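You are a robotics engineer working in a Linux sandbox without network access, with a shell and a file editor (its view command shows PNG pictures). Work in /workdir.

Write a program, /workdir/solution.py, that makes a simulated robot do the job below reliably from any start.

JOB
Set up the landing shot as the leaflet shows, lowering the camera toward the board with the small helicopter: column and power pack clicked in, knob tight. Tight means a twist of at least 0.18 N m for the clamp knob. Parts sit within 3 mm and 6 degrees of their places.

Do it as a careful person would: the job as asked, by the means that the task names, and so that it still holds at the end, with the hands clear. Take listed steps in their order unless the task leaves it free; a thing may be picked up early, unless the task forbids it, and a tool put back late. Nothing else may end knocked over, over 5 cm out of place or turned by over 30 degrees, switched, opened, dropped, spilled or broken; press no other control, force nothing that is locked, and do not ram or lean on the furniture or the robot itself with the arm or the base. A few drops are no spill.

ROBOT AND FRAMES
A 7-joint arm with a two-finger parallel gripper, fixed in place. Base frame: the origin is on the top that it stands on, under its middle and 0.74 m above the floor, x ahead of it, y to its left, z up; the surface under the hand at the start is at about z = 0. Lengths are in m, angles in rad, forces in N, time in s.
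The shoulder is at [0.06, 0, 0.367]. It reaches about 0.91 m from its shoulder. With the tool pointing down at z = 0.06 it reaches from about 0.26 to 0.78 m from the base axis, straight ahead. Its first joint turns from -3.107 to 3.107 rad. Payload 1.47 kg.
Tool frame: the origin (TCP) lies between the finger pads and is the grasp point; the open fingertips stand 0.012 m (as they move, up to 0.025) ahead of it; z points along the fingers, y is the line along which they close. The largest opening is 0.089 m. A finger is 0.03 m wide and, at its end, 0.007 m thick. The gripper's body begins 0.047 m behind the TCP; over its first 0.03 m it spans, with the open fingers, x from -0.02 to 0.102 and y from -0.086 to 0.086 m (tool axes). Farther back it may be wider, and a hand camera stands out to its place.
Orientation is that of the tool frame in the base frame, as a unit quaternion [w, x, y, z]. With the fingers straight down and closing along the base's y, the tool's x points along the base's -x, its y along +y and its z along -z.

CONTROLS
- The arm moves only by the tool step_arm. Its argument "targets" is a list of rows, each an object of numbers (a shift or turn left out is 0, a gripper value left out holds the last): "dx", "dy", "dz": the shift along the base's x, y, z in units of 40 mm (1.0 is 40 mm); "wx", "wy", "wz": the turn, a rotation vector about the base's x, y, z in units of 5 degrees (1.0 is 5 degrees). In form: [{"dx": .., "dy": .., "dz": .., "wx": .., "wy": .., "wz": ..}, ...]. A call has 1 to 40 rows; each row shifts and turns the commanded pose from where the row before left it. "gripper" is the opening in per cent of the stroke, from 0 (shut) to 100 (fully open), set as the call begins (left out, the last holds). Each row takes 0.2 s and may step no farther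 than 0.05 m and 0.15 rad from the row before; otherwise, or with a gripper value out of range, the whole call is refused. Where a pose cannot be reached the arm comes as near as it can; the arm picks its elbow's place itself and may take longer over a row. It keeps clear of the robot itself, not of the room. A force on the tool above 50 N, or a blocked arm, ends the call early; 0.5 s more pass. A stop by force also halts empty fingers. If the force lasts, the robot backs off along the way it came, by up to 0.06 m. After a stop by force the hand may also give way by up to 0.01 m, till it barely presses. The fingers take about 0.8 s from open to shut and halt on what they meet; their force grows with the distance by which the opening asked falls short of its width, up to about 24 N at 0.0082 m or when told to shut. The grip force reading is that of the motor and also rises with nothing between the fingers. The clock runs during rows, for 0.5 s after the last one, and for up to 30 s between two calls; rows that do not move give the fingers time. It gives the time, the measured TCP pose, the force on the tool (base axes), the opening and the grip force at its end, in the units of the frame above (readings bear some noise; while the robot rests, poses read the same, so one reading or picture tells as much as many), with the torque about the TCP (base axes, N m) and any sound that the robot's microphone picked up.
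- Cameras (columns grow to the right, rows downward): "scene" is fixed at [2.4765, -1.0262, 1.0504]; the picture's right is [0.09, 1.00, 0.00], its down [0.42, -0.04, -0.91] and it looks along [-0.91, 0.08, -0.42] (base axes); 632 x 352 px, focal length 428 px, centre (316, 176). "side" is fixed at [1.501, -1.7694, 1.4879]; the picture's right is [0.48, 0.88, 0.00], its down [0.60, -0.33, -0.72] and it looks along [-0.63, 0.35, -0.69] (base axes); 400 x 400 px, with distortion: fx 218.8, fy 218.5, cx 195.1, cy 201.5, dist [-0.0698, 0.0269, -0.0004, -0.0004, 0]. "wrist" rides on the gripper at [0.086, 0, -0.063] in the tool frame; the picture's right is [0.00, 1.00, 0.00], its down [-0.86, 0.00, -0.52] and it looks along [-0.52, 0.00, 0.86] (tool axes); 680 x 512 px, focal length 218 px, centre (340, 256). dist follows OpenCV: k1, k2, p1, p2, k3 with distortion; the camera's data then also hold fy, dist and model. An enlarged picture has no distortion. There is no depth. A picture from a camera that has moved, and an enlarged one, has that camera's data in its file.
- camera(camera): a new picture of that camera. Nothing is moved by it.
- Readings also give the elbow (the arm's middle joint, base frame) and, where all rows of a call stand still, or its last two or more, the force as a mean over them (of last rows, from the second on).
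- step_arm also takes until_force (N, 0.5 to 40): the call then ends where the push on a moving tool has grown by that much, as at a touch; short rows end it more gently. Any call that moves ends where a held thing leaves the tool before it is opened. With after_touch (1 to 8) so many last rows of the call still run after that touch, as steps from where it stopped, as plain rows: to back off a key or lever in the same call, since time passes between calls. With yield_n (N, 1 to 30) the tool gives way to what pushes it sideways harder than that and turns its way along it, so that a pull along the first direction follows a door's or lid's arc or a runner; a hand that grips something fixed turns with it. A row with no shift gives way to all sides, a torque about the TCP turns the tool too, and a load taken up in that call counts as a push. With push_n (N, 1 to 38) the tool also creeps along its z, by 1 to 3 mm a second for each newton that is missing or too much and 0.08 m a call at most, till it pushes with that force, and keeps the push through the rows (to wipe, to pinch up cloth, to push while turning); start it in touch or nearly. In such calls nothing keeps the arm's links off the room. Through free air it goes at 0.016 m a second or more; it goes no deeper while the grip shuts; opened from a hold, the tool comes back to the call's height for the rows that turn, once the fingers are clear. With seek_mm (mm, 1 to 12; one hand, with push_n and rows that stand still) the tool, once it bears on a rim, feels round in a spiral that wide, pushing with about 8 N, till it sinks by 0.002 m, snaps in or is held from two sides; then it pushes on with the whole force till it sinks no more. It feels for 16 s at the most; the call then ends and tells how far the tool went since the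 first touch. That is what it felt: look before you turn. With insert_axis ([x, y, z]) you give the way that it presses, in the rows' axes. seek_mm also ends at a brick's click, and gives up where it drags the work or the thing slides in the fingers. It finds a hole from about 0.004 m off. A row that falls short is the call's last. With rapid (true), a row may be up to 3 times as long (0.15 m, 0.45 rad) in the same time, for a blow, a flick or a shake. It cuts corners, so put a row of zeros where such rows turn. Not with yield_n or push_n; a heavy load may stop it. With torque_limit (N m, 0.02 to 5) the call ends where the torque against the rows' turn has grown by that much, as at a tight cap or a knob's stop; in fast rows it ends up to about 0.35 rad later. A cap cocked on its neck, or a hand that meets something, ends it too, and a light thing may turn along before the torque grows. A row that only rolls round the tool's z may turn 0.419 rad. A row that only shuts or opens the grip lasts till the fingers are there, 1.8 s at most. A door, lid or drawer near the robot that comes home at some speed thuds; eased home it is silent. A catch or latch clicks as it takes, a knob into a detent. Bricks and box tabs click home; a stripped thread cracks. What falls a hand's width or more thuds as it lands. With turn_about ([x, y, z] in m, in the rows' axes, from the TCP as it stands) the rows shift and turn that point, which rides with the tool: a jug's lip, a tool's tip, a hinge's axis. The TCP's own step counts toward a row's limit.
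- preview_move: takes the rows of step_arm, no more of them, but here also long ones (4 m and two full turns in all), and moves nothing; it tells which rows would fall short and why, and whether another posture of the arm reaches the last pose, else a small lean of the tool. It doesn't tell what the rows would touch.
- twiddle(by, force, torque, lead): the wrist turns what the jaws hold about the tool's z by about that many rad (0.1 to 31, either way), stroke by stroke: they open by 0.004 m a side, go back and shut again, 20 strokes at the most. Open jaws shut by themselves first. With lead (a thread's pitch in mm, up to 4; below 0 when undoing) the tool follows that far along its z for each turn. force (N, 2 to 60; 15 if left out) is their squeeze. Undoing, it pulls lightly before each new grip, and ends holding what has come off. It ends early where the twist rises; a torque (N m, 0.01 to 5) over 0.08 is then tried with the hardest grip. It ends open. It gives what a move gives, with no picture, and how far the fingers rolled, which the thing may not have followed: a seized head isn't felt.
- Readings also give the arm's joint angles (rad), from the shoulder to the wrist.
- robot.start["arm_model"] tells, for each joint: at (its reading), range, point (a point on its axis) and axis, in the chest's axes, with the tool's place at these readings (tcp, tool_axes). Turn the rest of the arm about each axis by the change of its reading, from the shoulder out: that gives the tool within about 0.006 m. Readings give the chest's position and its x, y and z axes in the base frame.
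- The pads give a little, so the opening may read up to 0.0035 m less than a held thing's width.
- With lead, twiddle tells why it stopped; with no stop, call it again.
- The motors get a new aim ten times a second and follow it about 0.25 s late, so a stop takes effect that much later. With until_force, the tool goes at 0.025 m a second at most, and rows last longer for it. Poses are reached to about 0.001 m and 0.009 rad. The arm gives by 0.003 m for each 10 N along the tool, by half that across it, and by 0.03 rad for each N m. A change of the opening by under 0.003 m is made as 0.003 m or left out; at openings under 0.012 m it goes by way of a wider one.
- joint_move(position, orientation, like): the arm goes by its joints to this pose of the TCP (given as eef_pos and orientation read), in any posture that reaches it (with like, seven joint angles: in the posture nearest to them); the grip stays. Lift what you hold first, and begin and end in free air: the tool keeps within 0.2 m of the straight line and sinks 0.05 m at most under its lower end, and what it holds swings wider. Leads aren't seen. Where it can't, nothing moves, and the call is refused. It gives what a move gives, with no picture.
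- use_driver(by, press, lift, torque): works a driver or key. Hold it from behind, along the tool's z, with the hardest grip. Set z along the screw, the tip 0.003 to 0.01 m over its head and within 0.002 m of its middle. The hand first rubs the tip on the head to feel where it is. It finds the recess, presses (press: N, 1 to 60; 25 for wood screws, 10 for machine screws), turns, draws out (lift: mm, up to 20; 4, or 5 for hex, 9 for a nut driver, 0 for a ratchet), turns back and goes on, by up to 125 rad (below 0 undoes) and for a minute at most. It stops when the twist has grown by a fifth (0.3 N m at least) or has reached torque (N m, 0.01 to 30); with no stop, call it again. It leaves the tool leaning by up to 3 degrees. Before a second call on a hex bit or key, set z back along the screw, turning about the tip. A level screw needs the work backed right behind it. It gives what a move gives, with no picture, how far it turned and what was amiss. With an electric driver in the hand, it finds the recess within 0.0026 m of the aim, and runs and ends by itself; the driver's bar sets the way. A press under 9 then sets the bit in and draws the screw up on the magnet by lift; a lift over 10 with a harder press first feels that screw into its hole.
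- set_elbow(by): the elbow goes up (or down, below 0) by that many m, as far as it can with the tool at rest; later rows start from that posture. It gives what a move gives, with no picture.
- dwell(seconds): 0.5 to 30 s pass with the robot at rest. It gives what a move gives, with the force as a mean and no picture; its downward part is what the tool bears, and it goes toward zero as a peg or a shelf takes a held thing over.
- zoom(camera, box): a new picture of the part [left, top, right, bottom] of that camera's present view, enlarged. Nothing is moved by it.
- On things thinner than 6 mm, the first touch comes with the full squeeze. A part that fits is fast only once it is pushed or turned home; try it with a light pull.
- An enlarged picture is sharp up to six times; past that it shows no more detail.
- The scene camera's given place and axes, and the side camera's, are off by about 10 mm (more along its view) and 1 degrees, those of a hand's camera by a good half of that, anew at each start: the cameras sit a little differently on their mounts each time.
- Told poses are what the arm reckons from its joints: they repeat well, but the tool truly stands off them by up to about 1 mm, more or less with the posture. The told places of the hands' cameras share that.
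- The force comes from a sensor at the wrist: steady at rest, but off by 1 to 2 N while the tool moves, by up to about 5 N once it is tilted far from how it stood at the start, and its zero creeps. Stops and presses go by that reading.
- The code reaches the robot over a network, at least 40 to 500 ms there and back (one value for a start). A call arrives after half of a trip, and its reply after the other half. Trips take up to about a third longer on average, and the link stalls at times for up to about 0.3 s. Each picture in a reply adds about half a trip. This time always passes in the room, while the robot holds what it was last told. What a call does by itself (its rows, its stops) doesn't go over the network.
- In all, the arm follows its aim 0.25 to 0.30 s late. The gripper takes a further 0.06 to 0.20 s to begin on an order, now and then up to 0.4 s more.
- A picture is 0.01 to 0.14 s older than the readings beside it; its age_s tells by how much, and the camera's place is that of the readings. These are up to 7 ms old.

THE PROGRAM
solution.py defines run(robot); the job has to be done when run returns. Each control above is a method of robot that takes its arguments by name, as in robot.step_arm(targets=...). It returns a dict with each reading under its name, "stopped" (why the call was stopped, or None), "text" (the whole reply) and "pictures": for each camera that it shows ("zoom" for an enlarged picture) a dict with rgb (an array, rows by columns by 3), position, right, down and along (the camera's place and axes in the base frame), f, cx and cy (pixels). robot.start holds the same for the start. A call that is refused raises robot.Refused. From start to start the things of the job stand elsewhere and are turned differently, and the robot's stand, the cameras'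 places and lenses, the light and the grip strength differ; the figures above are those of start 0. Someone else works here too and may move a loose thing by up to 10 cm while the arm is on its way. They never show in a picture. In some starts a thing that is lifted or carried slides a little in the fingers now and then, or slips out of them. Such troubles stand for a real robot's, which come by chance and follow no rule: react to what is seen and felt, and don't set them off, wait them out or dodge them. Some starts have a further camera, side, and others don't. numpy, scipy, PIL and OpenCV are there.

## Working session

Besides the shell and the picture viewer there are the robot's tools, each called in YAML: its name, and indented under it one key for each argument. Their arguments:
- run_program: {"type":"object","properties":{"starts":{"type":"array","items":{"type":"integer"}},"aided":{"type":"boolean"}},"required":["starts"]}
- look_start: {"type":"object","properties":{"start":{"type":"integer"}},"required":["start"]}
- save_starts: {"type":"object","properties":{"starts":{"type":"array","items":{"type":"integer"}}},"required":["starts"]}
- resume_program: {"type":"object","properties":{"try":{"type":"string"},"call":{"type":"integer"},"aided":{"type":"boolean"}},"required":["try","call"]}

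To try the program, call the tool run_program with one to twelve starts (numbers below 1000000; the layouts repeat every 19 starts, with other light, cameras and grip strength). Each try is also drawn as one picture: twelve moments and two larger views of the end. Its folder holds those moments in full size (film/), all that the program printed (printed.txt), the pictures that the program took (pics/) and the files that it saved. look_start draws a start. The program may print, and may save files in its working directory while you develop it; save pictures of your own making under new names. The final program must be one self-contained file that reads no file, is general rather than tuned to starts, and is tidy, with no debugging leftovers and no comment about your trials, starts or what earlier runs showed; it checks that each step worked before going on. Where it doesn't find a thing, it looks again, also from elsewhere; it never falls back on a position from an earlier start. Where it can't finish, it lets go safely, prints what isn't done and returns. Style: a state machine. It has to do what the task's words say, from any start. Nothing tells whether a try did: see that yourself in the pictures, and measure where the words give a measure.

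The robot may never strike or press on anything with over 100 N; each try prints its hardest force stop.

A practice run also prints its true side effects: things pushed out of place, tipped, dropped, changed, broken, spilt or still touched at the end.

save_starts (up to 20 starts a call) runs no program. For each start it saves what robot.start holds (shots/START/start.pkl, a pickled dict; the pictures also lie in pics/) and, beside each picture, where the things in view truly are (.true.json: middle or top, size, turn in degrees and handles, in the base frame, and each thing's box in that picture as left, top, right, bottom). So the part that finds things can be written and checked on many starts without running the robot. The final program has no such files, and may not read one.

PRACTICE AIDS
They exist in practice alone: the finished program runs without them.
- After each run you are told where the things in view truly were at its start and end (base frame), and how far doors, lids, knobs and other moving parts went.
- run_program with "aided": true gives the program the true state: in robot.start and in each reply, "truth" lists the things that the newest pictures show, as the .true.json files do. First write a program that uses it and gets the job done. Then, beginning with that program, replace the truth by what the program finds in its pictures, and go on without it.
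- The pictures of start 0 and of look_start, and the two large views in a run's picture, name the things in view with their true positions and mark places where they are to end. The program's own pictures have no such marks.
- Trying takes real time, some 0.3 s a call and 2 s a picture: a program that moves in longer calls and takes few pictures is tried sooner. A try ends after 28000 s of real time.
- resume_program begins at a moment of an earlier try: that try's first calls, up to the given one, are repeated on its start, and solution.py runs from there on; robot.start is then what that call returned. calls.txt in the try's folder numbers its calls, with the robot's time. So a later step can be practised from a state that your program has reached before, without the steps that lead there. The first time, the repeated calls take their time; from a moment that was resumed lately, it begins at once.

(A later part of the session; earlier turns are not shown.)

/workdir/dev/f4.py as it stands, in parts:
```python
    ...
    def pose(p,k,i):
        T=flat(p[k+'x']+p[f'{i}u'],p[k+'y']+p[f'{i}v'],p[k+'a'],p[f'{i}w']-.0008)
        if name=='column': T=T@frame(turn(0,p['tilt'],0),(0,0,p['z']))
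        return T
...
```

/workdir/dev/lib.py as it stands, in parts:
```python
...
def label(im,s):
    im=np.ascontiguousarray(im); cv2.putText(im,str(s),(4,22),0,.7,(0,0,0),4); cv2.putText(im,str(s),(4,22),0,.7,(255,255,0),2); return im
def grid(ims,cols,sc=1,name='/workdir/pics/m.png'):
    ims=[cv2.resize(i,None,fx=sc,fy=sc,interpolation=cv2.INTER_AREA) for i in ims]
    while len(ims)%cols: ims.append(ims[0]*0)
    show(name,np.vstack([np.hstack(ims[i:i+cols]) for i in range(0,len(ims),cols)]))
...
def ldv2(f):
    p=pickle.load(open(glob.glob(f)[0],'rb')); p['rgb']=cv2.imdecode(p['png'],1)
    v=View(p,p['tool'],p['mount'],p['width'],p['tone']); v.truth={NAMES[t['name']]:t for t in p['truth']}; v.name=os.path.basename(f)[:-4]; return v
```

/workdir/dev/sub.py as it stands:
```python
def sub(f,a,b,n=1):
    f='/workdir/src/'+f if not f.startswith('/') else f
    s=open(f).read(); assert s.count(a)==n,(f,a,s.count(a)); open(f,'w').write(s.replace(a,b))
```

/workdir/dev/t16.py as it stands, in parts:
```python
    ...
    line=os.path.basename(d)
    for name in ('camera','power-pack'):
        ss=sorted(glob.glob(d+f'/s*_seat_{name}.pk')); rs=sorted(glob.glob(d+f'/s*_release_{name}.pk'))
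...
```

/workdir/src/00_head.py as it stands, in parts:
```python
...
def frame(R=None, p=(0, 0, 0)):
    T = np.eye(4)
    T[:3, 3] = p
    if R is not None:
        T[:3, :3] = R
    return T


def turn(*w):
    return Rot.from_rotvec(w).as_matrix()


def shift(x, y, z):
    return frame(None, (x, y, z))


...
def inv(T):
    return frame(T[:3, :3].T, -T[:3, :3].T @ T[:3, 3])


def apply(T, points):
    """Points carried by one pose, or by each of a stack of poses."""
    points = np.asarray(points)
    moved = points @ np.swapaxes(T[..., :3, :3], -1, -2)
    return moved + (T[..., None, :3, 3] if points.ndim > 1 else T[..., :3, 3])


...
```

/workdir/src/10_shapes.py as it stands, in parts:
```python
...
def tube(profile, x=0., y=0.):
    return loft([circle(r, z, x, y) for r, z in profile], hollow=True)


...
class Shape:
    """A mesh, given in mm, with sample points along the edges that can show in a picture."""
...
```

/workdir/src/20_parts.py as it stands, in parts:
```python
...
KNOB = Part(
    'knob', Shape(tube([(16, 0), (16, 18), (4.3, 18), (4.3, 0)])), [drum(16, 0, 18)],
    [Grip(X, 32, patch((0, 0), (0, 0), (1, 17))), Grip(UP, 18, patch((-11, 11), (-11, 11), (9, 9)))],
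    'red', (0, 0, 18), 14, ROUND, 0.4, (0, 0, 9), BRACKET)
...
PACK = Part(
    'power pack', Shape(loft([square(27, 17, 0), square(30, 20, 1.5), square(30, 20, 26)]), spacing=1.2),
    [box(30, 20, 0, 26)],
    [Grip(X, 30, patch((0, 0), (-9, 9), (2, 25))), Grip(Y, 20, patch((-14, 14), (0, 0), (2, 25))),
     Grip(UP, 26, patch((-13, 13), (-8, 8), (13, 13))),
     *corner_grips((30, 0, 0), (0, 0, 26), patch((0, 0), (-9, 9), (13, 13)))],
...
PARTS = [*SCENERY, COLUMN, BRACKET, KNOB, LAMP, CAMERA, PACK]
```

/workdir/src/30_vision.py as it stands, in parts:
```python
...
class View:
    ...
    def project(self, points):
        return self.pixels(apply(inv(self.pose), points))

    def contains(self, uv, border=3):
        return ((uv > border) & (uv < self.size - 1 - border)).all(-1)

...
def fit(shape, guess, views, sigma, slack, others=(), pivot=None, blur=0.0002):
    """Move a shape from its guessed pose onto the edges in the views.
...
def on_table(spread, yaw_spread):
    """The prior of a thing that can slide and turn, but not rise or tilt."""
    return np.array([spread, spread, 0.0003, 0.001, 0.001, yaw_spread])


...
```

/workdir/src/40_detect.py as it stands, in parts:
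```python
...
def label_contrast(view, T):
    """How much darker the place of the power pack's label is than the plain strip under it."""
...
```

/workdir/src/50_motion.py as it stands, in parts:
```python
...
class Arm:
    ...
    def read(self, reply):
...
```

View /workdir/pics/m.png

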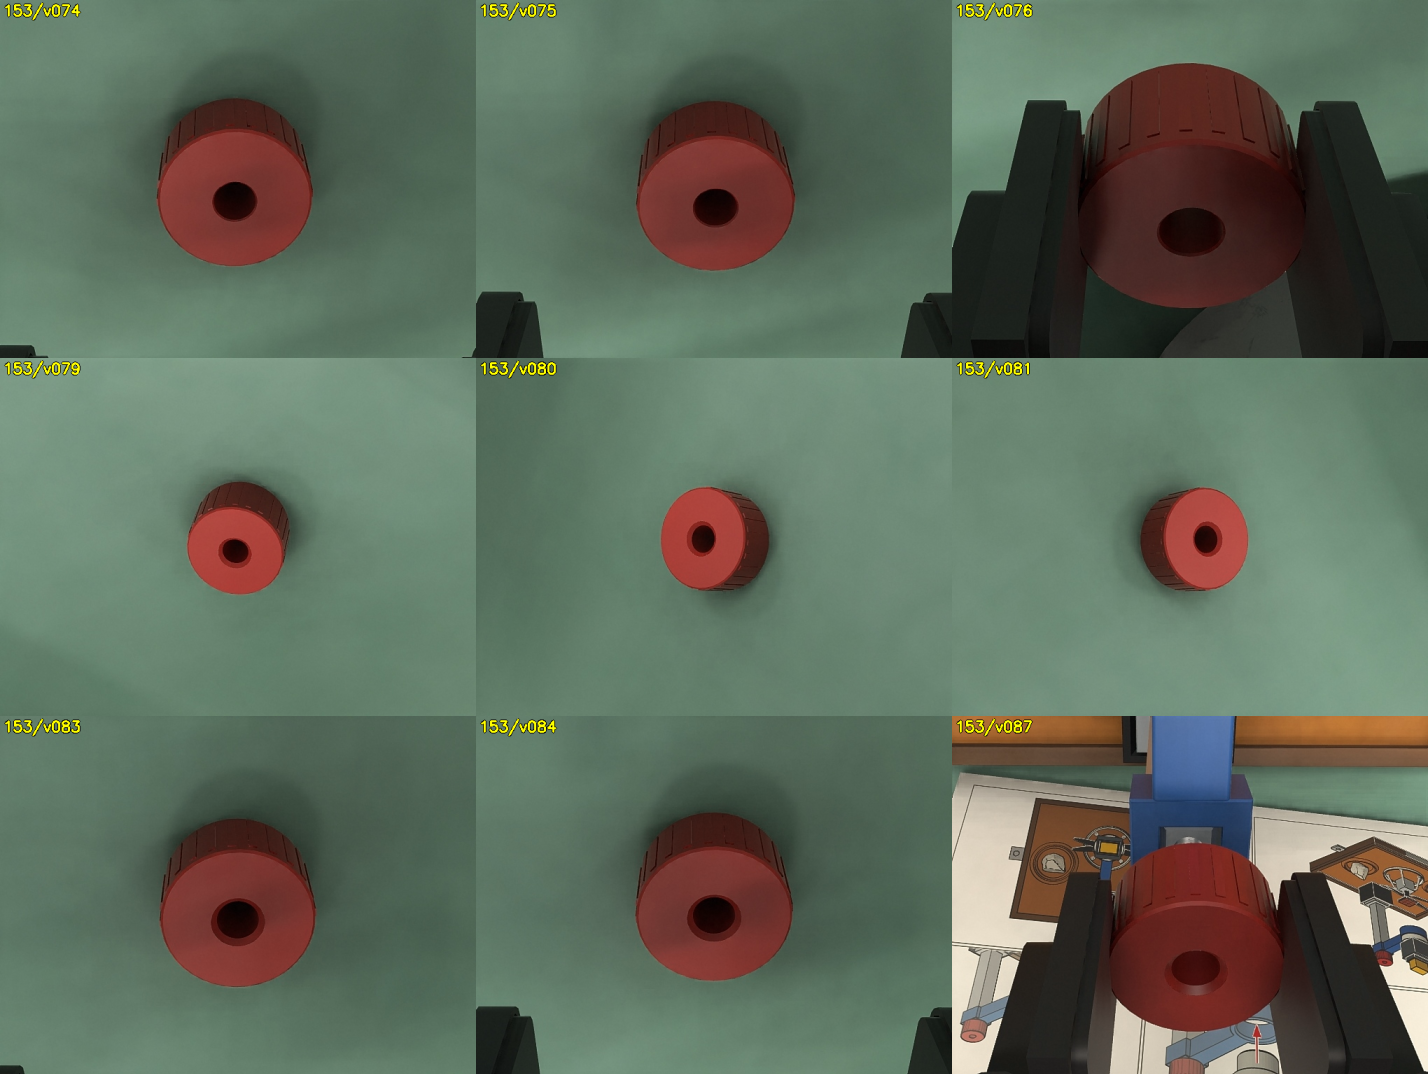

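```bash
cd /workdir; cat src/30_vision.py src/40_detect.py
```

```text
# ------------------------------------------------------------------ vision
def sort_colours(rgb, tone):
    """The table's tone (taken from the picture where it shows enough), and masks of the colours judged by it."""
    log = np.log(cv2.GaussianBlur(rgb.astype(np.float32), (0, 0), 0.8) + 6)
    tones = np.dstack([log[..., 0] - log[..., 1], log[..., 2] - log[..., 1], log[..., 1]])
    usual, spread = ((-0.33, -0.12, 5.), (0.19, 0.18, 0.8)) if tone is None else (tone, (0.07, 0.07, 0.5))
    green = (np.abs(tones - usual) < spread).all(2)
    tone = np.median(tones[green], axis=0) if green.mean() > 0.04 else np.array(usual)
    red, blue, light = np.moveaxis(tones - tone, 2, 0)
    grey = (red > 0.1) & (red < 0.44) & (blue > -0.08) & (blue < 0.28)
    yellow = (blue < -0.4) & (red + 0.5 * blue < 0.27)
    return tone, {'table': (np.abs(red + 0.05) < 0.14) & (np.abs(blue) < 0.14) & (light > -1.2),
                  'pale': grey & (light > -0.55), 'dark': grey & (light < -0.2) | (red < 0.44) & (light < -1.2),
                  'blue': (blue > 0.3) & (red < 0.15), 'red': (red > 0.65) & (blue > -0.22), 'yellow': yellow,
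                  'sand': (red > 0.5) & (blue < -0.28) & ~yellow}


class View:
    """One picture of the hand camera, with the pose of the tool and of the camera in the tool."""

    def __init__(self, picture, tool, mount, width, tone=None):
        self.rgb, self.f, self.c = picture['rgb'], picture['f'], np.array([picture['cx'], picture['cy']]) - 0.5
        self.tool, self.pose, self.hand = tool, tool @ mount, (hand_shape(width), tool)
        self.size = np.array(self.rgb.shape[1::-1])
        self.smooth = cv2.GaussianBlur(np.log(self.rgb.astype(np.float32) + 25), (0, 0), 0.9)
        self.tone, self.colours = sort_colours(self.rgb, tone)

    def pixels(self, local):
        return self.f * local[..., :2] / np.maximum(local[..., 2:], 1e-3) + self.c

    def project(self, points):
        return self.pixels(apply(inv(self.pose), points))

    def contains(self, uv, border=3):
        return ((uv > border) & (uv < self.size - 1 - border)).all(-1)

    def pixel_size(self, point):
        return apply(inv(self.pose), point)[2] / self.f

    def on_level(self, uv, z):
        """Where the rays through these pixels meet the level z."""
        uv = np.atleast_2d(uv)
        rays = np.column_stack([(uv - self.c) / self.f, np.ones(len(uv))]) @ self.pose[:3, :3].T
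        return self.pose[:3, 3] + rays * ((z - self.pose[2, 3]) / np.minimum(rays[:, 2], -1e-6))[:, None]

    def outline(self, bodies, grow=0):
        """The pixels that the (shape, pose) bodies cover, each of their pieces taken as convex."""
        mask = np.zeros(self.rgb.shape[:2], np.uint8)
        for shape, T in bodies:
            local = apply(inv(self.pose) @ T, shape.v)
            for piece in shape.pieces:
                front, back = local[piece][local[piece, 2] >= 0.01], local[piece][local[piece, 2] < 0.01]
                if len(front):
                    share = (front[:, None, 2:] - 0.01) / (front[:, None, 2:] - back[:, 2:])
                    cuts = (front[:, None] + share * (back - front[:, None])).reshape(-1, 3)
                    uv = np.clip(self.pixels(np.vstack([front, cuts])), -30000, 30000)
                    cv2.fillConvexPoly(mask, cv2.convexHull(np.round(uv).astype(np.int32)), 1)
        return cv2.dilate(mask, np.ones((2 * grow + 1,) * 2, np.uint8)) > 0

    def hidden(self, points, bodies):
        """Which points lie behind a face of one of the (shape, pose) bodies."""
        out = np.zeros(len(points), bool)
        if not len(points):
            return out
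        to_camera = inv(self.pose)
        local = apply(to_camera, points)
        rays, seen = unit(local), self.pixels(local)
        for shape, T in bodies:
            tri = apply(to_camera @ T, shape.v)[shape.triangles]
            uv = self.pixels(tri)
            normal = np.cross(tri[:, 1] - tri[:, 0], tri[:, 2] - tri[:, 0])
            depth = (normal * tri[:, 0]).sum(1)
            use = (depth < 0) & (uv.max(1) > seen.min(0)).all(1) & (uv.min(1) < seen.max(0)).all(1)
            if use.any():
                tri, normal, depth = tri[use], normal[use], depth[use]
                inside = np.ones((len(points), len(tri)), bool)
                for k in range(3):
                    inside &= rays @ np.cross(tri[:, k], tri[:, k - 1]).T >= 0
                i, j = np.nonzero(inside)
                reach = depth[j] / np.minimum((rays[i] * normal[j]).sum(1), -1e-15)
                out[i[reach < norm(local[i]) - 0.0008]] = True
        return out

    def visible_edges(self, shape, T, others=()):
        """Indices of the edge samples that show as outline or crease."""
        eye = unit(apply(inv(T), self.pose[:3, 3]) - shape.points)
        f1, f2 = (shape.n1 * eye).sum(1) > 0, (shape.n2 * eye).sum(1) > 0
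        local = apply(inv(self.pose) @ T, shape.points)
        use = ((f1 != f2) | (shape.sharp & f1)) & (local[:, 2] > 0.02) & self.contains(self.pixels(local))
        idx = np.nonzero(use & (np.abs((shape.along * eye).sum(1)) < 0.97))[0]
        return idx[~self.hidden(apply(T, shape.points[idx]), [(shape, T), self.hand, *others])]

    def edge_matches(self, shape, T, idx, reach):
        """For each sample its normal, and the three strongest edges across it: their places and weights."""
        uv = self.project(apply(T, shape.points[idx]))
        tangent = unit(self.project(apply(T, shape.points[idx] + 1e-4 * shape.along[idx])) - uv)
        normal = tangent[:, ::-1] * [1, -1]
        colour = 0
        for side in (-2, 0, 2):
            grid = (uv + side * tangent)[:, None] + np.arange(-reach - 1, reach + 2)[:, None] * normal[:, None]
            colour = colour + cv2.remap(self.smooth, grid.astype(np.float32), None, cv2.INTER_LINEAR,
                                        borderMode=cv2.BORDER_REPLICATE)
        change = (colour[:, 2:] - colour[:, :-2]) / 6
        grey = change.mean(2, keepdims=True)
        g = np.sqrt(grey[..., 0] ** 2 + 3 * ((change - grey) ** 2).mean(2))
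        left, mid, right = g[:, :-2], g[:, 1:-1], g[:, 2:]
        peak = np.where((mid >= left) & (mid > right), mid, 0)
        fine = np.arange(1 - reach, reach) + 0.5 * (left - right) / np.minimum(left - 2 * mid + right, -1e-9)
        best = np.argsort(-peak, 1)[:, :3]
        strength = np.take_along_axis(peak, best, 1)
        offset = np.where(strength > 0, np.take_along_axis(fine, best, 1), 1e3)
        return normal, (uv * normal).sum(1, keepdims=True) + offset, strength ** 2 / (strength ** 2 + 0.025 ** 2)


def fit(shape, guess, views, sigma, slack, others=(), pivot=None, blur=0.0002):
    """Move a shape from its guessed pose onto the edges in the views.

    sigma is the prior spread of the three shifts and turns about the pivot frame (by default the
    shape's middle, with the base's axes), slack how far off an edge may be at first and blur how
    true the shape is. Gives the pose and the share of the shape's edges that were found.
    """
    if pivot is None:
        pivot = shift(*apply(guess, shape.middle))
    rest, x, sigma = inv(pivot) @ guess, np.zeros(6), np.maximum(sigma, 1e-6)
    support, T = 0., guess
    sizes = [max(view.pixel_size(apply(guess, shape.middle)), 1e-5) for view in views]
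    for stage in np.geomspace(slack, min(slack, 4 * blur), 5):
        J, D, W, S = [], [], [], []
        nudged = np.array([pivot @ twist(x + step) @ rest for step in np.vstack([np.zeros(6), 1e-5 * np.eye(6)])])
        for view, size in zip(views, sizes):
            idx = view.visible_edges(shape, T, others)
            if len(idx):
                reach = int(np.clip(stage / size, 4, 60))
                normal, places, weights = view.edge_matches(shape, T, idx, reach)
                across = (view.project(apply(nudged, shape.points[idx])) * normal).sum(2)
                J.append((across[1:] - across[0]).T / 1e-5)
                D.append(places - across[0][:, None])
                W.append(weights)
                S.append(np.tile([reach / 2, max(0.8, reach / 6, blur / size)], (len(idx), 1)))
        if sum(map(len, J)) < 12:
            return guess, 0.
        J, D, W, S = map(np.vstack, (J, D, W, S))
        step = np.zeros(6)
        for mix in np.linspace(0, 1, 8):
            spread = S[:, :1] ** (1 - mix) * S[:, 1:] ** mix
            d = D - (J @ step)[:, None]
            near = W * np.exp(-0.5 * (d / spread) ** 2)
            w = near / (near.sum(1, keepdims=True) + 0.1) * W / (3 * S[:, 1:]) ** 2
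            H = J.T @ (J * w.sum(1, keepdims=True)) + np.diag(sigma ** -2.)
            step += np.linalg.solve(H, J.T @ (w * d).sum(1) - (x + step) / sigma ** 2)
        x += step
        T = pivot @ twist(x) @ rest
        support = (W * np.exp(-0.25 * (d / spread) ** 2)).max(1).mean()
    return T, float(support)


def best_fit(fits):
    return max(fits, key=lambda found: found[1], default=(None, 0.))


def on_table(spread, yaw_spread):
    """The prior of a thing that can slide and turn, but not rise or tilt."""
    return np.array([spread, spread, 0.0003, 0.001, 0.001, yaw_spread])


def calibrate(views, seen, board):
    """The camera's pose in the tool, the board's pose and how far the views of the board disagree with both."""
    corners = BOARD.v[:16]
    wanted = [apply(inv(view.pose) @ T, corners) for view, T in zip(views, seen)]

    def poses(x):
        return CAMERA_IN_TOOL @ twist(x[:6]), flat(*board[:2, 3] + x[6:8], yaw_of(board) + x[8])

    def misses(x):
        mount, T = poses(x)
        gaps = [apply(inv(view.tool @ mount) @ T, corners) - want for view, want in zip(views, wanted)]
        return np.r_[np.ravel(gaps), 0.02 * x[:6]]

    best = least_squares(misses, np.zeros(9), x_scale=0.01)
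    return *poses(best.x), np.sqrt(np.mean(best.fun ** 2))


# ---------------------------------------------------------- finding things
def patches(mask):
    """The pixels (column, row) of each connected patch of a mask, the largest first."""
    _, labels, stats, _ = cv2.connectedComponentsWithStats(mask.astype(np.uint8))
    for label in 1 + np.argsort(-stats[1:, cv2.CC_STAT_AREA]):
        if stats[label, cv2.CC_STAT_AREA] >= 16:
            yield np.argwhere(labels == label)[:, ::-1]


def thinned(mask, size):
    return cv2.morphologyEx(mask.astype(np.uint8), cv2.MORPH_OPEN, np.ones((size, size), np.uint8)) > 0


def sweep(shape, stance, arc, view, spot, reach, others=(), colour=None, step=0.003, keep=3):
    """Slide a shape in a stance about a spot and turn it through an arc; gives the distinct poses in
    which its edges best meet those in the view, and among them those next to its colour."""
    scale = min(1., 1.6 * view.pixel_size(spot) / step)
    small = cv2.resize(view.smooth, None, fx=scale, fy=scale, interpolation=cv2.INTER_AREA)
    small = 2 * small - small.mean(2, keepdims=True)
    across, down = (cv2.Sobel(small, cv2.CV_32F, *order) / 8 for order in ((1, 0), (0, 1)))
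    total = (across ** 2 + down ** 2).mean(2) + 0.03 ** 2
    maps = np.array([(((np.cos(a) * across + np.sin(a) * down) ** 2).mean(2) / total) ** 2
                     for a in np.arange(8) * np.pi / 8])
    if colour is not None:
        near = cv2.resize(view.colours[colour].astype(np.float32), small.shape[1::-1], interpolation=cv2.INTER_AREA)
        maps *= 0.35 + 0.65 * cv2.dilate(near, np.ones((3, 3), np.uint8))
    maps = np.pad(maps, ((0, 0), (1, 1), (1, 1)))
    line = np.arange(-round(reach / step), round(reach / step) + 1) * step
    slides, found = np.array(list(itertools.product(line, line))), []
    for yaw in np.linspace(0, arc, max(1, round(arc * shape.radius / (1.5 * step))), endpoint=False):
        T = flat(*spot[:2], yaw, spot[2]) @ stance
        idx = view.visible_edges(shape, T, others)
        idx = idx[::1 + len(idx) // 130]
        if len(idx) > 15:
            points = apply(T, shape.points[idx])
            uv = view.project(points)
            tangent = view.project(points + 1e-4 * shape.along[idx] @ T[:3, :3].T) - uv
            bins = np.round(np.arctan2(-tangent[:, 0], tangent[:, 1]) * 8 / np.pi).astype(int) % 8
            rates = np.stack([view.project(points + 0.01 * axis) - uv for axis in np.eye(3)[:2]], 1) / 0.01
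            cells = np.clip(scale * (uv[:, None] + slides @ rates + 0.5) + 1, 0, np.array(small.shape[1::-1]) + 1)
            score = maps[bins[:, None], cells[..., 1].astype(int), cells[..., 0].astype(int)].mean(0)
            found.append((score.max(), shift(*slides[score.argmax()], 0) @ T))
    best = []
    for _, T in sorted(found, key=lambda entry: -entry[0]):
        if len(best) < keep and all(norm(rotation_between(T, other)) > 0.4 for other in best):
            best.append(T)
    return best


def find_board(view):
    """The middle of the largest sand-coloured patch within reach, and the board's pose if it shows well."""
    for pixels in itertools.islice(patches(thinned(view.colours['sand'], 3)), 4):
        (x, y), (a, b), _ = cv2.minAreaRect(view.on_level(pixels, FLOOR / 1000)[:, :2].astype(np.float32))
        if np.hypot(x, y) < 1 and 0.08 < min(a, b) and max(a, b) < 0.45:
            spot = np.array([x, y, 0.])
            return spot, place_board(view, spot)
    return None, None


def place_board(view, spot):
    """The board's pose as it appears in a view, or None."""
    pose, support = best_fit(fit(BOARD, T, [view], np.array([0.02] * 3 + [0.03] * 3), 0.015)
                             for T in sweep(BOARD, np.eye(4), 2 * np.pi, view, spot, 0.05, step=0.008))
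    return pose if support > 0.62 else None


def fit_leaflet(view, board):
    """Poses that the leaflet may have behind the board, each with the share of its edges found."""
    behind = apply(board, (0, 0.25, 0))
    guesses = sweep(LEAFLET, flat(0, 0, yaw_of(board) - 0.5), 1., view, behind, 0.16, colour='pale', step=0.008)
    return [fit(LEAFLET, T, [view], on_table(0.02, 0.1), 0.02, blur=0.001) for T in guesses]


def label_contrast(view, T):
    """How much darker the place of the power pack's label is than the plain strip under it."""
    if apply(inv(T), view.pose[:3, 3])[1] > -0.04:
        return 0.
    shades = []
    for low in (14, 4):
        uv = view.project(apply(T, np.array(patch((-10, 10), (-10, -10), (low, low + 8))) / 1000))
        shade = cv2.remap(view.smooth[..., 0], uv[None].astype(np.float32), None, cv2.INTER_LINEAR)
        shades.append(np.percentile(shade, 90) - shade.mean())
    return float(np.clip(4 * (shades[0] - shades[1]), -0.3, 0.3))


def likeness(part, T, view, others):
    """How well a part is in sight, and the pixels of its colour fill its outline and end at it, from 0 to 1."""
    points = apply(T, part.spheres[:, :3])
    in_sight = view.contains(view.project(points)) & ~view.hidden(points, [view.hand, *others])
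    rim = max(2, int(0.004 / view.pixel_size(T[:3, 3])))
    inside, masked = view.outline([(part.shape, T)]), view.outline([view.hand], 2)
    around = view.outline([(part.shape, T)], rim) & ~inside & ~masked & ~view.outline(others, rim // 2)
    inside &= ~masked
    if inside.sum() < 20:
        return 0.
    own = view.colours[part.colour]
    return (min(1., in_sight.mean() / 0.7) * min(1., own[inside].mean() / 0.35)
            * (1 - own[around].sum() / max(around.sum(), 1)))


def rating(part, T, support, views, others):
    """How well a pose of a part with this share of its edges found agrees with the views, from 0 to about 1."""
    return np.mean([support * likeness(part, T, view, others)
                    + (max(label_contrast(view, T @ twin) for twin in part.twins) if part is PACK else 0)
                    for view in views])


def locate(part, views, scene, spot, reach, stances, may_lean, expected=()):
    """The likeliest pose of a part that rests near a spot in one of these stances, rather in the first, upright
    or in an expected pose, and its rating. It may also lean from them, as when it has fallen on something."""
    best, others, play = (None, 0.), scene.bodies(part), part.shape.radius / 4
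    for (k, stance), view in itertools.product(enumerate(stances), views[:2]):
        level = abs(stance[2, 2]) > 0.999
        resting = on_table(0.005, 0.2) + (0 if level else np.array([0, 0, 0.0005, 0.01, 0.01, 0]))
        priors = [(resting, 0.005, 0.04 * (k == 0 or stance[2, 2] > 0.999))]
        priors += [(np.repeat([play, 0.25], 3), play, -0.04)] * may_lean
        arc = 2 * np.pi / (part.folds if level else 1)
        guesses = sweep(part.shape, stance, arc, view, spot, reach, others, part.colour, keep=4 // len(views[:2]))
        for guess, (sigma, slack, bonus) in itertools.product([*guesses, *expected], priors):
            T, support = fit(part.shape, guess, views, sigma, slack, others)
            bonus += 0.15 * (support > 0.55 and any(part.is_near(T, pose) for pose in expected))
            corners = apply(T, part.hull)
            sunk = max(0, (scene.ground_under(corners) - corners)[:, 2].max() - 0.0015)
            rated = rating(part, T, support, views, others) + bonus - 20 * sunk
            if rated > best[1]:
                best = (T, rated)
    return best


def has_left(part, T, view, others):
    """Whether a view shows mostly bare ground and few of a part's edges where it is thought to be."""
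    inside = view.outline([(part.shape, T)])
    shown = inside & ~view.outline([view.hand] + [body for body in others if body[0] is not BOARD], 2)
    if not view.contains(view.project(apply(T, part.shape.v))).all() or shown.sum() < max(40, 0.7 * inside.sum()):
        return False
    return ((view.colours['table'] | view.colours['sand'])[shown].mean() > 0.6
            and fit(part.shape, T, [view], on_table(0.002, 0.03), 0.003, others)[1] < 0.45)


def strangers(view, bodies, colour):
    """Spots where a patch of this colour lies on the table or the board, and none of the bodies accounts for it."""
    bodies = [(BOARD_TRIM if shape is BOARD else shape, T) for shape, T in bodies
              if shape is not BOARD or colour in ('pale', 'dark')]
    known = view.outline([view.hand], 4) | view.outline(bodies, 2)
    ground = view.colours['table'] | view.colours['sand']
    for pixels in patches(thinned(view.colours[colour] & ~known, 3)):
        spots = view.on_level(pixels, 0.02)
        (left, top), (right, bottom) = np.maximum(pixels.min(0) - 14, 0), pixels.max(0) + 14
        if (0.018 < norm(np.ptp(spots, axis=0)) < 0.3 and norm(spots.mean(0)) < 1.05
                and ground[top:bottom, left:right].mean() > 0.25):
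            yield spots.mean(0) * [1, 1, 0]
```

```bash
cd /workdir; sed -n 1,100p src/10_shapes.py
```

```text
# ------------------------------------------------------------------ meshes
def square(sx, sy, z, x=0., y=0.):
    return np.array([[x + a * sx / 2, y + b * sy / 2, z] for a, b in ((1, 1), (-1, 1), (-1, -1), (1, -1))])


def rounded_square(side, r, z):
    a = np.arange(4) * np.pi / 6
    corner = np.column_stack([side / 2 - r + r * np.cos(a), side / 2 - r + r * np.sin(a), np.full(4, z)])
    return np.vstack([corner @ turn(0, 0, k * np.pi / 2).T for k in range(4)])


def circle(r, z, x=0., y=0., n=32):
    a = np.arange(n) * 2 * np.pi / n
    return np.column_stack([x + r * np.cos(a), y + r * np.sin(a), np.full(n, z)])


def loft(rings, hollow=False):
    """A solid through rings that rise along its outside; hollow joins the last ring to the first."""
    n, m = len(rings[0]), len(rings)
    faces = []
    for k in range(m if hollow else m - 1):
        a, b = k * n, (k + 1) % m * n
        faces += [[a + i, a + (i + 1) % n, b + (i + 1) % n, b + i] for i in range(n)]
    if not hollow:
        faces += [list(range(n))[::-1], list(range((m - 1) * n, m * n))]
    return np.vstack(rings), faces


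def block(sx, sy, z0, z1, x=0., y=0.):
    return loft([square(sx, sy, z0, x, y), square(sx, sy, z1, x, y)])


def post(r, z0, z1, x=0., y=0., n=32):
    return loft([circle(r, z0, x, y, n), circle(r, z1, x, y, n)])


def tube(profile, x=0., y=0.):
    return loft([circle(r, z, x, y) for r, z in profile], hollow=True)


def rod(a, b, r):
    a, b = np.array(a), np.array(b)
    ring = circle(r, 0, n=8) @ Rot.align_vectors([b - a], [UP])[0].as_matrix().T
    return loft([a + ring, b + ring])


def lump(points, core=None):
    """The convex hull of points, or with a core the solid round it that has them all for corners."""
    points = np.reshape(points, (-1, 3))
    hull = ConvexHull(points if core is None else unit(points - core))
    faces = [list(f if np.cross(*(hull.points[f[1:]] - hull.points[f[0]])) @ n[:3] > 0 else f[::-1])
             for f, n in zip(hull.simplices, hull.equations)]
    return points, faces


def turned(solid, *w, to=(0, 0, 0)):
    return apply(frame(turn(*w), to), solid[0]), solid[1]


class Shape:
    """A mesh, given in mm, with sample points along the edges that can show in a picture."""

    def __init__(self, *solids, spacing=2., crease=0.6):
        self.pieces, triangles, edges, first = [], [], {}, 0
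        for v, faces in solids:
            for face in faces:
                c = v[face] - v[face].mean(0)
                normal = unit(np.cross(c, np.roll(c, -1, 0)).sum(0))
                f = [first + i for i in face]
                triangles += [[f[0], f[i], f[i + 1]] for i in range(1, len(f) - 1)]
                for a, b in zip(f, f[1:] + f[:1]):
                    edges.setdefault((min(a, b), max(a, b)), []).append(normal)
            self.pieces.append(slice(first, first + len(v)))
            first += len(v)
        self.v, self.triangles = np.vstack([v for v, _ in solids]) / 1000, np.array(triangles)
        rows = []
        for (a, b), normals in edges.items():
            if normals[0] @ normals[-1] < 0.99999:
                along = self.v[b] - self.v[a]
                n = max(1, round(1000 * norm(along) / spacing))
                rows += [[self.v[a] + (i + 0.5) / n * along, unit(along), normals[0], normals[-1]] for i in range(n)]
        self.points, self.along, self.n1, self.n2 = np.array(rows).transpose(1, 0, 2)
        self.sharp = (self.n1 * self.n2).sum(1) < np.cos(crease)
        self.middle = (self.v.min(0) + self.v.max(0)) / 2
        self.radius = norm(self.v - self.middle).max()


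def box(sx, sy, z0, z1, x=0., y=0., rounded=False):
    """A box, given in mm, for keeping clear: its pose, its half sizes and whether it is a cylinder."""
    return shift(x / 1000, y / 1000, (z0 + z1) / 2000), np.array([sx, sy, z1 - z0]) / 2000, rounded


def drum(r, z0, z1, x=0., y=0.):
    return box(2 * r, 2 * r, z0, z1, x, y, rounded=True)


# ------------------------------------------------------- the fixed scenery
GROUND, FLOOR, SOCKET_TOP = 18., 19.5, 59.
```

```bash
cd /workdir; cat > /tmp/a.py <<'E'
exec(open('dev/lib.py').read())
FL=shift(0,0,.018)@frame(turn(np.pi,0,0))
def knob(top,bot,c=0):
    return Shape(tube([(16,0),(16,18),(top,18)]+([(4.3,18-(top-4.3))] if top>4.31 else [])+[(4.3,bot-4.3),(bot,0)]))
fs=sorted(glob.glob('runs/042_start1[56]*/v*_choose_knob.pkl')+glob.glob('runs/042_start1[56]*/v*_survey_knob.pkl')+glob.glob('runs/04[12]_start1*/v*_approach_knob.pkl'))
V=[]
for f in fs:
    v=ldv2(f); t=v.truth.get(KNOB)
    if t and v.f>600 and (t['tilt']<3 or t['tilt']>177) and t['centre'][2]<.03 and v.contains(v.project(np.array(t['centre']))): V.append((f,v,t))
print(len(V),sum(t['tilt']>90 for _,_,t in V))
for top,bot in ((4.3,5.3),(4.3,5.6),(4.3,5.9),(4.5,5.6),(4.7,5.6)):
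    sh=knob(top,bot) ; up=[];dn=[]
    for f,v,t in V:
        T=shift(*np.array(t['centre'])-(0,0,.009))
        a=fit(sh,T,[v],on_table(.005,.2),.005)[1]; b=fit(sh,T@FL,[v],on_table(.005,.2),.005)[1]
        (dn if t['tilt']>90 else up).append(a-b)
    print(top,bot,'up',np.round(np.sort(up),2),'\n   down',np.round(np.sort(dn),2))
E
python /tmp/a.py
```

```text
47 14
4.3 5.3 up [0.13 0.14 0.14 0.14 0.15 0.16 0.16 0.16 0.18 0.18 0.18 0.18 0.18 0.19 0.19 0.19 0.19 0.2  0.2  0.21 0.21 0.21 0.21 0.21 0.22 0.22 0.22 0.22 0.22 0.23 0.23 0.23 0.24] 
   down [-0.05 -0.04 -0.03 -0.03 -0.03 -0.02 -0.01 -0.01 -0.01  0.01  0.01  0.03  0.04  0.05]
4.3 5.6 up [0.15 0.16 0.17 0.17 0.18 0.19 0.19 0.2  0.21 0.21 0.22 0.22 0.22 0.22 0.23 0.23 0.23 0.23 0.23 0.24 0.24 0.24 0.24 0.24 0.24 0.25 0.25 0.25 0.25 0.25 0.25 0.26 0.27] 
   down [-0.1  -0.08 -0.07 -0.06 -0.06 -0.06 -0.05 -0.05 -0.04 -0.03 -0.02 -0.02 -0.01 -0.  ]
4.3 5.9 up [0.16 0.18 0.18 0.2  0.21 0.22 0.22 0.24 0.24 0.24 0.24 0.24 0.24 0.24 0.25 0.25 0.25 0.25 0.25 0.25 0.26 0.26 0.26 0.26 0.27 0.27 0.27 0.27 0.27 0.28 0.28 0.28 0.28] 
   down [-0.03 -0.02  0.01  0.01  0.01  0.02  0.02  0.04  0.04  0.06  0.06  0.07  0.07  0.07]
4.5 5.6 up [0.19 0.19 0.2  0.2  0.21 0.21 0.22 0.22 0.22 0.22 0.23 0.23 0.23 0.23 0.24 0.24 0.24 0.24 0.24 0.24 0.25 0.25 0.25 0.25 0.26 0.26 0.26 0.26 0.26 0.27 0.27 0.27 0.27] 
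   down [-0.09 -0.08 -0.07 -0.05 -0.05 -0.05 -0.04 -0.04 -0.03 -0.02 -0.02 -0.01 -0.01 -0.01]
4.7 5.6 up [0.13 0.14 0.15 0.15 0.15 0.16 0.16 0.16 0.16 0.16 0.17 0.17 0.17 0.17 0.18 0.18 0.18 0.18 0.18 0.18 0.19 0.19 0.19 0.19 0.2  0.2  0.2  0.2  0.2  0.21 0.21 0.21 0.23] 
   down [-0.12 -0.09 -0.09 -0.07 -0.07 -0.07 -0.06 -0.06 -0.06 -0.05 -0.04 -0.04 -0.02 -0.02]
```

```bash
cd /workdir; cat >> /tmp/a.py <<'E'
print()
dn=[(f,v,t) for f,v,t in V if t['tilt']>90]; up=[(f,v,t) for f,v,t in V if t['tilt']<90][::2]
def sup(sh,L,F): return np.mean([fit(sh,shift(*np.array(t['centre'])-(0,0,.009))@F,[v],on_table(.005,.2),.005)[1] for f,v,t in L])
for rin,bot,d in itertools.product((4.0,4.15,4.3),(5.45,5.6),(1.0,1.3,1.6)):
    sh=Shape(tube([(16,0),(16,18),(rin,18),(rin,d),(bot,0)]))
    print(rin,bot,d,round(sup(sh,dn,FL),3),round(sup(sh,dn,np.eye(4)),3),'|',round(sup(sh,up,FL),3),round(sup(sh,up,np.eye(4)),3))
E
sed -i 's/^for top,bot in .*/for top,bot in ():/' /tmp/a.py; python /tmp/a.py
```

```text
47 14

4.0 5.45 1.0 0.707 0.728 | 0.59 0.699
4.0 5.45 1.3 0.704 0.73 | 0.586 0.7
4.0 5.45 1.6 0.705 0.729 | 0.577 0.701
4.0 5.6 1.0 0.715 0.728 | 0.714 0.699
4.0 5.6 1.3 0.715 0.73 | 0.587 0.7
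4.0 5.6 1.6 0.718 0.729 | 0.578 0.701
4.15 5.45 1.0 0.757 0.745 | 0.601 0.762
4.15 5.45 1.3 0.75 0.745 | 0.588 0.762
4.15 5.45 1.6 0.743 0.745 | 0.577 0.763
4.15 5.6 1.0 0.771 0.745 | 0.6 0.762
4.15 5.6 1.3 0.765 0.745 | 0.589 0.762
4.15 5.6 1.6 0.754 0.745 | 0.576 0.763
4.3 5.45 1.0 0.791 0.753 | 0.617 0.815
4.3 5.45 1.3 0.784 0.752 | 0.592 0.815
4.3 5.45 1.6 0.771 0.75 | 0.572 0.815
4.3 5.6 1.0 0.806 0.753 | 0.617 0.815
4.3 5.6 1.3 0.798 0.752 | 0.592 0.815
4.3 5.6 1.6 0.78 0.75 | 0.575 0.815
```

```bash
cd /workdir; cat > /tmp/e.py <<'E'
exec(open('dev/sub.py').read())
sub('20_parts.py',"tube([(16, 0), (16, 18), (4.3, 18), (4.3, 0)])","tube([(16, 0), (16, 18), (4.3, 18), (4.3, 1), (5.6, 0)])")
sub('40_detect.py','''    return np.mean([support * likeness(part, T, view, others)
                    + (max(label_contrast(view, T @ twin) for twin in part.twins) if part is PACK else 0)
                    for view in views])
''','''    return np.mean([support * likeness(part, T, view, others) + markings(part, T, view) for view in views])
''')
sub('40_detect.py','''def likeness(part, T, view, others):''','''def markings(part, T, view):
    """What the power pack's label adds to the rating of a pose, or the knob's countersink, whose edges are faint."""
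    if part is PACK:
        return max(label_contrast(view, T @ twin) for twin in part.twins)
    return 0.12 * (part is KNOB and apply(inv(T), view.pose[:3, 3])[2] < 0)


def likeness(part, T, view, others):''')
E
python /tmp/e.py
for s in 152 155 156 158 150 148; do echo "--- $s"; grep -n "TROUBLE" runs/042_start$s/trace.txt | cut -c1-150 | head -12; cat runs/042_start$s/printed.txt | sort | uniq -c | cut -c1-150 | sort -rn | head -5; done; ls runs/042_start152 | grep -v "^[vs][0-9]"
```

```text
--- 152
192:  TROUBLE DROP column at [-29.  22. 183.]
306:  TROUBLE DROP bracket at [133.  19. 191.]
511:  TROUBLE DROP camera at [ 171. -109.  252.]
668:  TROUBLE no way to grasp the power pack
678:  TROUBLE no way to grasp the power pack
687:  TROUBLE no way to grasp the power pack
696:  TROUBLE no way to grasp the power pack
705:  TROUBLE no way to grasp the power pack
714:  TROUBLE no way to grasp the power pack
723:  TROUBLE no way to grasp the power pack
733:  TROUBLE no way to grasp the power pack
      8 choose: no way to grasp the power pack
      1 end t 1386.2 calls 692 cpu 276 troubles 11
      1 carry: DROP column at [-29.  22. 183.]
      1 carry: DROP camera at [ 171. -109.  252.]
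      1 carry: DROP bracket at [133.  19. 191.]
--- 155
100:  TROUBLE the arm was stopped: stopped in row 4: the held thing left the tool; the commanded pose is now the measured one
208:  TROUBLE DROP helicopter at [-135.   -5.  127.]
219:  TROUBLE no way to grasp the helicopter
229:  TROUBLE no way to grasp the helicopter
239:  TROUBLE no way to grasp the helicopter
249:  TROUBLE no way to grasp the helicopter
259:  TROUBLE no way to grasp the helicopter
269:  TROUBLE no way to grasp the helicopter
279:  TROUBLE no way to grasp the helicopter
289:  TROUBLE no way to grasp the helicopter
299:  TROUBLE no way to grasp the helicopter
309:  TROUBLE no way to grasp the helicopter
     11 choose: no way to grasp the helicopter
      1 pick: the arm was stopped: stopped in row 4: the held thing left the tool; the commanded pose is now the measured one
      1 end t 492.3 calls 265 cpu 202 troubles 13
      1 carry: DROP helicopter at [-135.   -5.  127.]
      1 Not done: helicopter, column, bracket, knob, lamp, camera, power pack
--- 156
59:  TROUBLE DROP black boulder at [-144. -156.   93.]
211:  TROUBLE DROP power pack at [256.  35.  91.]
245:  TROUBLE DROP column at [-158.  -32.  150.]
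391:  TROUBLE DROP knob at [ 17.  64. 255.]
500:  TROUBLE DROP lamp at [234. -81. 131.]
566:  TROUBLE DROP camera at [ 27. -44. 281.]
578:  TROUBLE no way to grasp the camera
589:  TROUBLE no way to grasp the camera
598:  TROUBLE no way to grasp the camera
608:  TROUBLE no way to grasp the camera
618:  TROUBLE no way to grasp the camera
628:  TROUBLE no way to grasp the camera
     11 choose: no way to grasp the camera
      1 end t 1249.0 calls 571 cpu 320 troubles 17
      1 carry: DROP power pack at [256.  35.  91.]
      1 carry: DROP lamp at [234. -81. 131.]
      1 carry: DROP knob at [ 17.  64. 255.]
--- 158
156:  TROUBLE the fingers missed the helicopter
238:  TROUBLE DROP column at [  -1. -244.   87.]
319:  TROUBLE DROP bracket at [295. -40. 157.]
432:  TROUBLE DROP lamp at [200.  15. 194.]
497:  TROUBLE DROP camera at [ 75.   7. 266.]
511:  TROUBLE no way to grasp the camera
521:  TROUBLE no way to grasp the camera
533:  TROUBLE no way to grasp the camera
544:  TROUBLE no way to grasp the camera
556:  TROUBLE no way to grasp the camera
566:  TROUBLE no way to grasp the camera
578:  TROUBLE no way to grasp the camera
     11 choose: no way to grasp the camera
      1 pick: the fingers missed the helicopter
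      1 end t 1156.5 calls 519 cpu 322 troubles 16
      1 carry: DROP lamp at [200.  15. 194.]
      1 carry: DROP column at [  -1. -244.   87.]
--- 150
139:  TROUBLE DROP helicopter at [-44.  -5. 130.]
206:  TROUBLE DROP column at [-95. 141. 180.]
369:  TROUBLE DROP lamp at [  85. -109.  196.]
434:  TROUBLE DROP camera at [ 254. -125.  210.]
445:  TROUBLE no way to grasp the camera
454:  TROUBLE no way to grasp the camera
463:  TROUBLE no way to grasp the camera
472:  TROUBLE no way to grasp the camera
481:  TROUBLE no way to grasp the camera
490:  TROUBLE no way to grasp the camera
499:  TROUBLE no way to grasp the camera
508:  TROUBLE no way to grasp the camera
     11 choose: no way to grasp the camera
      1 end t 996.6 calls 436 cpu 261 troubles 15
      1 carry: DROP lamp at [  85. -109.  196.]
      1 carry: DROP helicopter at [-44.  -5. 130.]
      1 carry: DROP column at [-95. 141. 180.]
--- 148
168:  TROUBLE DROP column at [-92. 110. 155.]
249:  TROUBLE DROP bracket at [112.  46. 218.]
454:  TROUBLE DROP camera at [ 81. -42. 246.]
499:  TROUBLE the arm was stopped: the force on the tool passed its limit at 50 N (the readings are from after the stop); the commanded pose is now th
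544:  TROUBLE the arm was stopped: the force on the tool passed its limit at 50 N (the readings are from after the stop); the commanded pose is now th
587:  TROUBLE the arm was stopped: the force on the tool passed its limit at 50 N (the readings are from after the stop); the commanded pose is now th
633:  TROUBLE the arm was stopped: the force on the tool passed its limit at 62 N (the readings are from after the stop); the commanded pose is now th
651:  TROUBLE something is under the helicopter
663:  TROUBLE something is under the helicopter
675:  TROUBLE something is under the helicopter
718:  TROUBLE the arm was stopped: the force on the tool passed its limit at 51 N (the readings are from after the stop); the commanded pose is now th
768:  TROUBLE it found no way there; nothing moved
      5 carry: the arm was stopped: the force on the tool passed its limit at 50 N (the readings are from after the stop); the commanded pose is now t
      3 set_down: something is under the helicopter
      2 recover: the arm was stopped: stopped in row 2: the held thing left the tool; the commanded pose is now the measured one
      2 carry: the arm was stopped: the force on the tool passed its limit at 51 N (the readings are from after the stop); the commanded pose is now t
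      1 end t 1789.5 calls 810 cpu 439 troubles 20
calls.txt
film
film.png
pics
printed.txt
solution.py
trace.txt
```

```bash
cd /workdir; cat > /tmp/a.py <<'E'
exec(open('dev/lib.py').read())
ims=[]
for s,pat in [(152,'power-pack'),(155,'helicopter'),(156,'camera'),(158,'camera'),(150,'camera')]:
    fs=sorted(glob.glob(f'runs/042_start{s}/v*_{pat}.jpg'))
    for f in fs[-1:]:
        ims.append(label(cv2.resize(cv2.imread(f)[...,::-1],(680,512)),f[9:]))
    f=sorted(glob.glob(f'runs/042_start{s}/v*_{pat}.pkl'))[-2]
    v=ldv2(f); ims.append(label(cv2.resize(v.rgb,(680,512)),f[9:]))
    p=next(p for p in PARTS if p.name==pat.replace('-',' ')); print(s,v.truth[p]['centre'],v.truth[p]['tilt'])
grid(ims,4,.55)
E
python /tmp/a.py
```

```text
152 [0.714, 0.335, 0.01] 90
155 [0.228, 0.28, 0.021] 101
156 [0.521, 0.33, 0.044] 91
158 [0.477, 0.219, 0.044] 90
150 [0.91, 0.162, 0.022] 90
```

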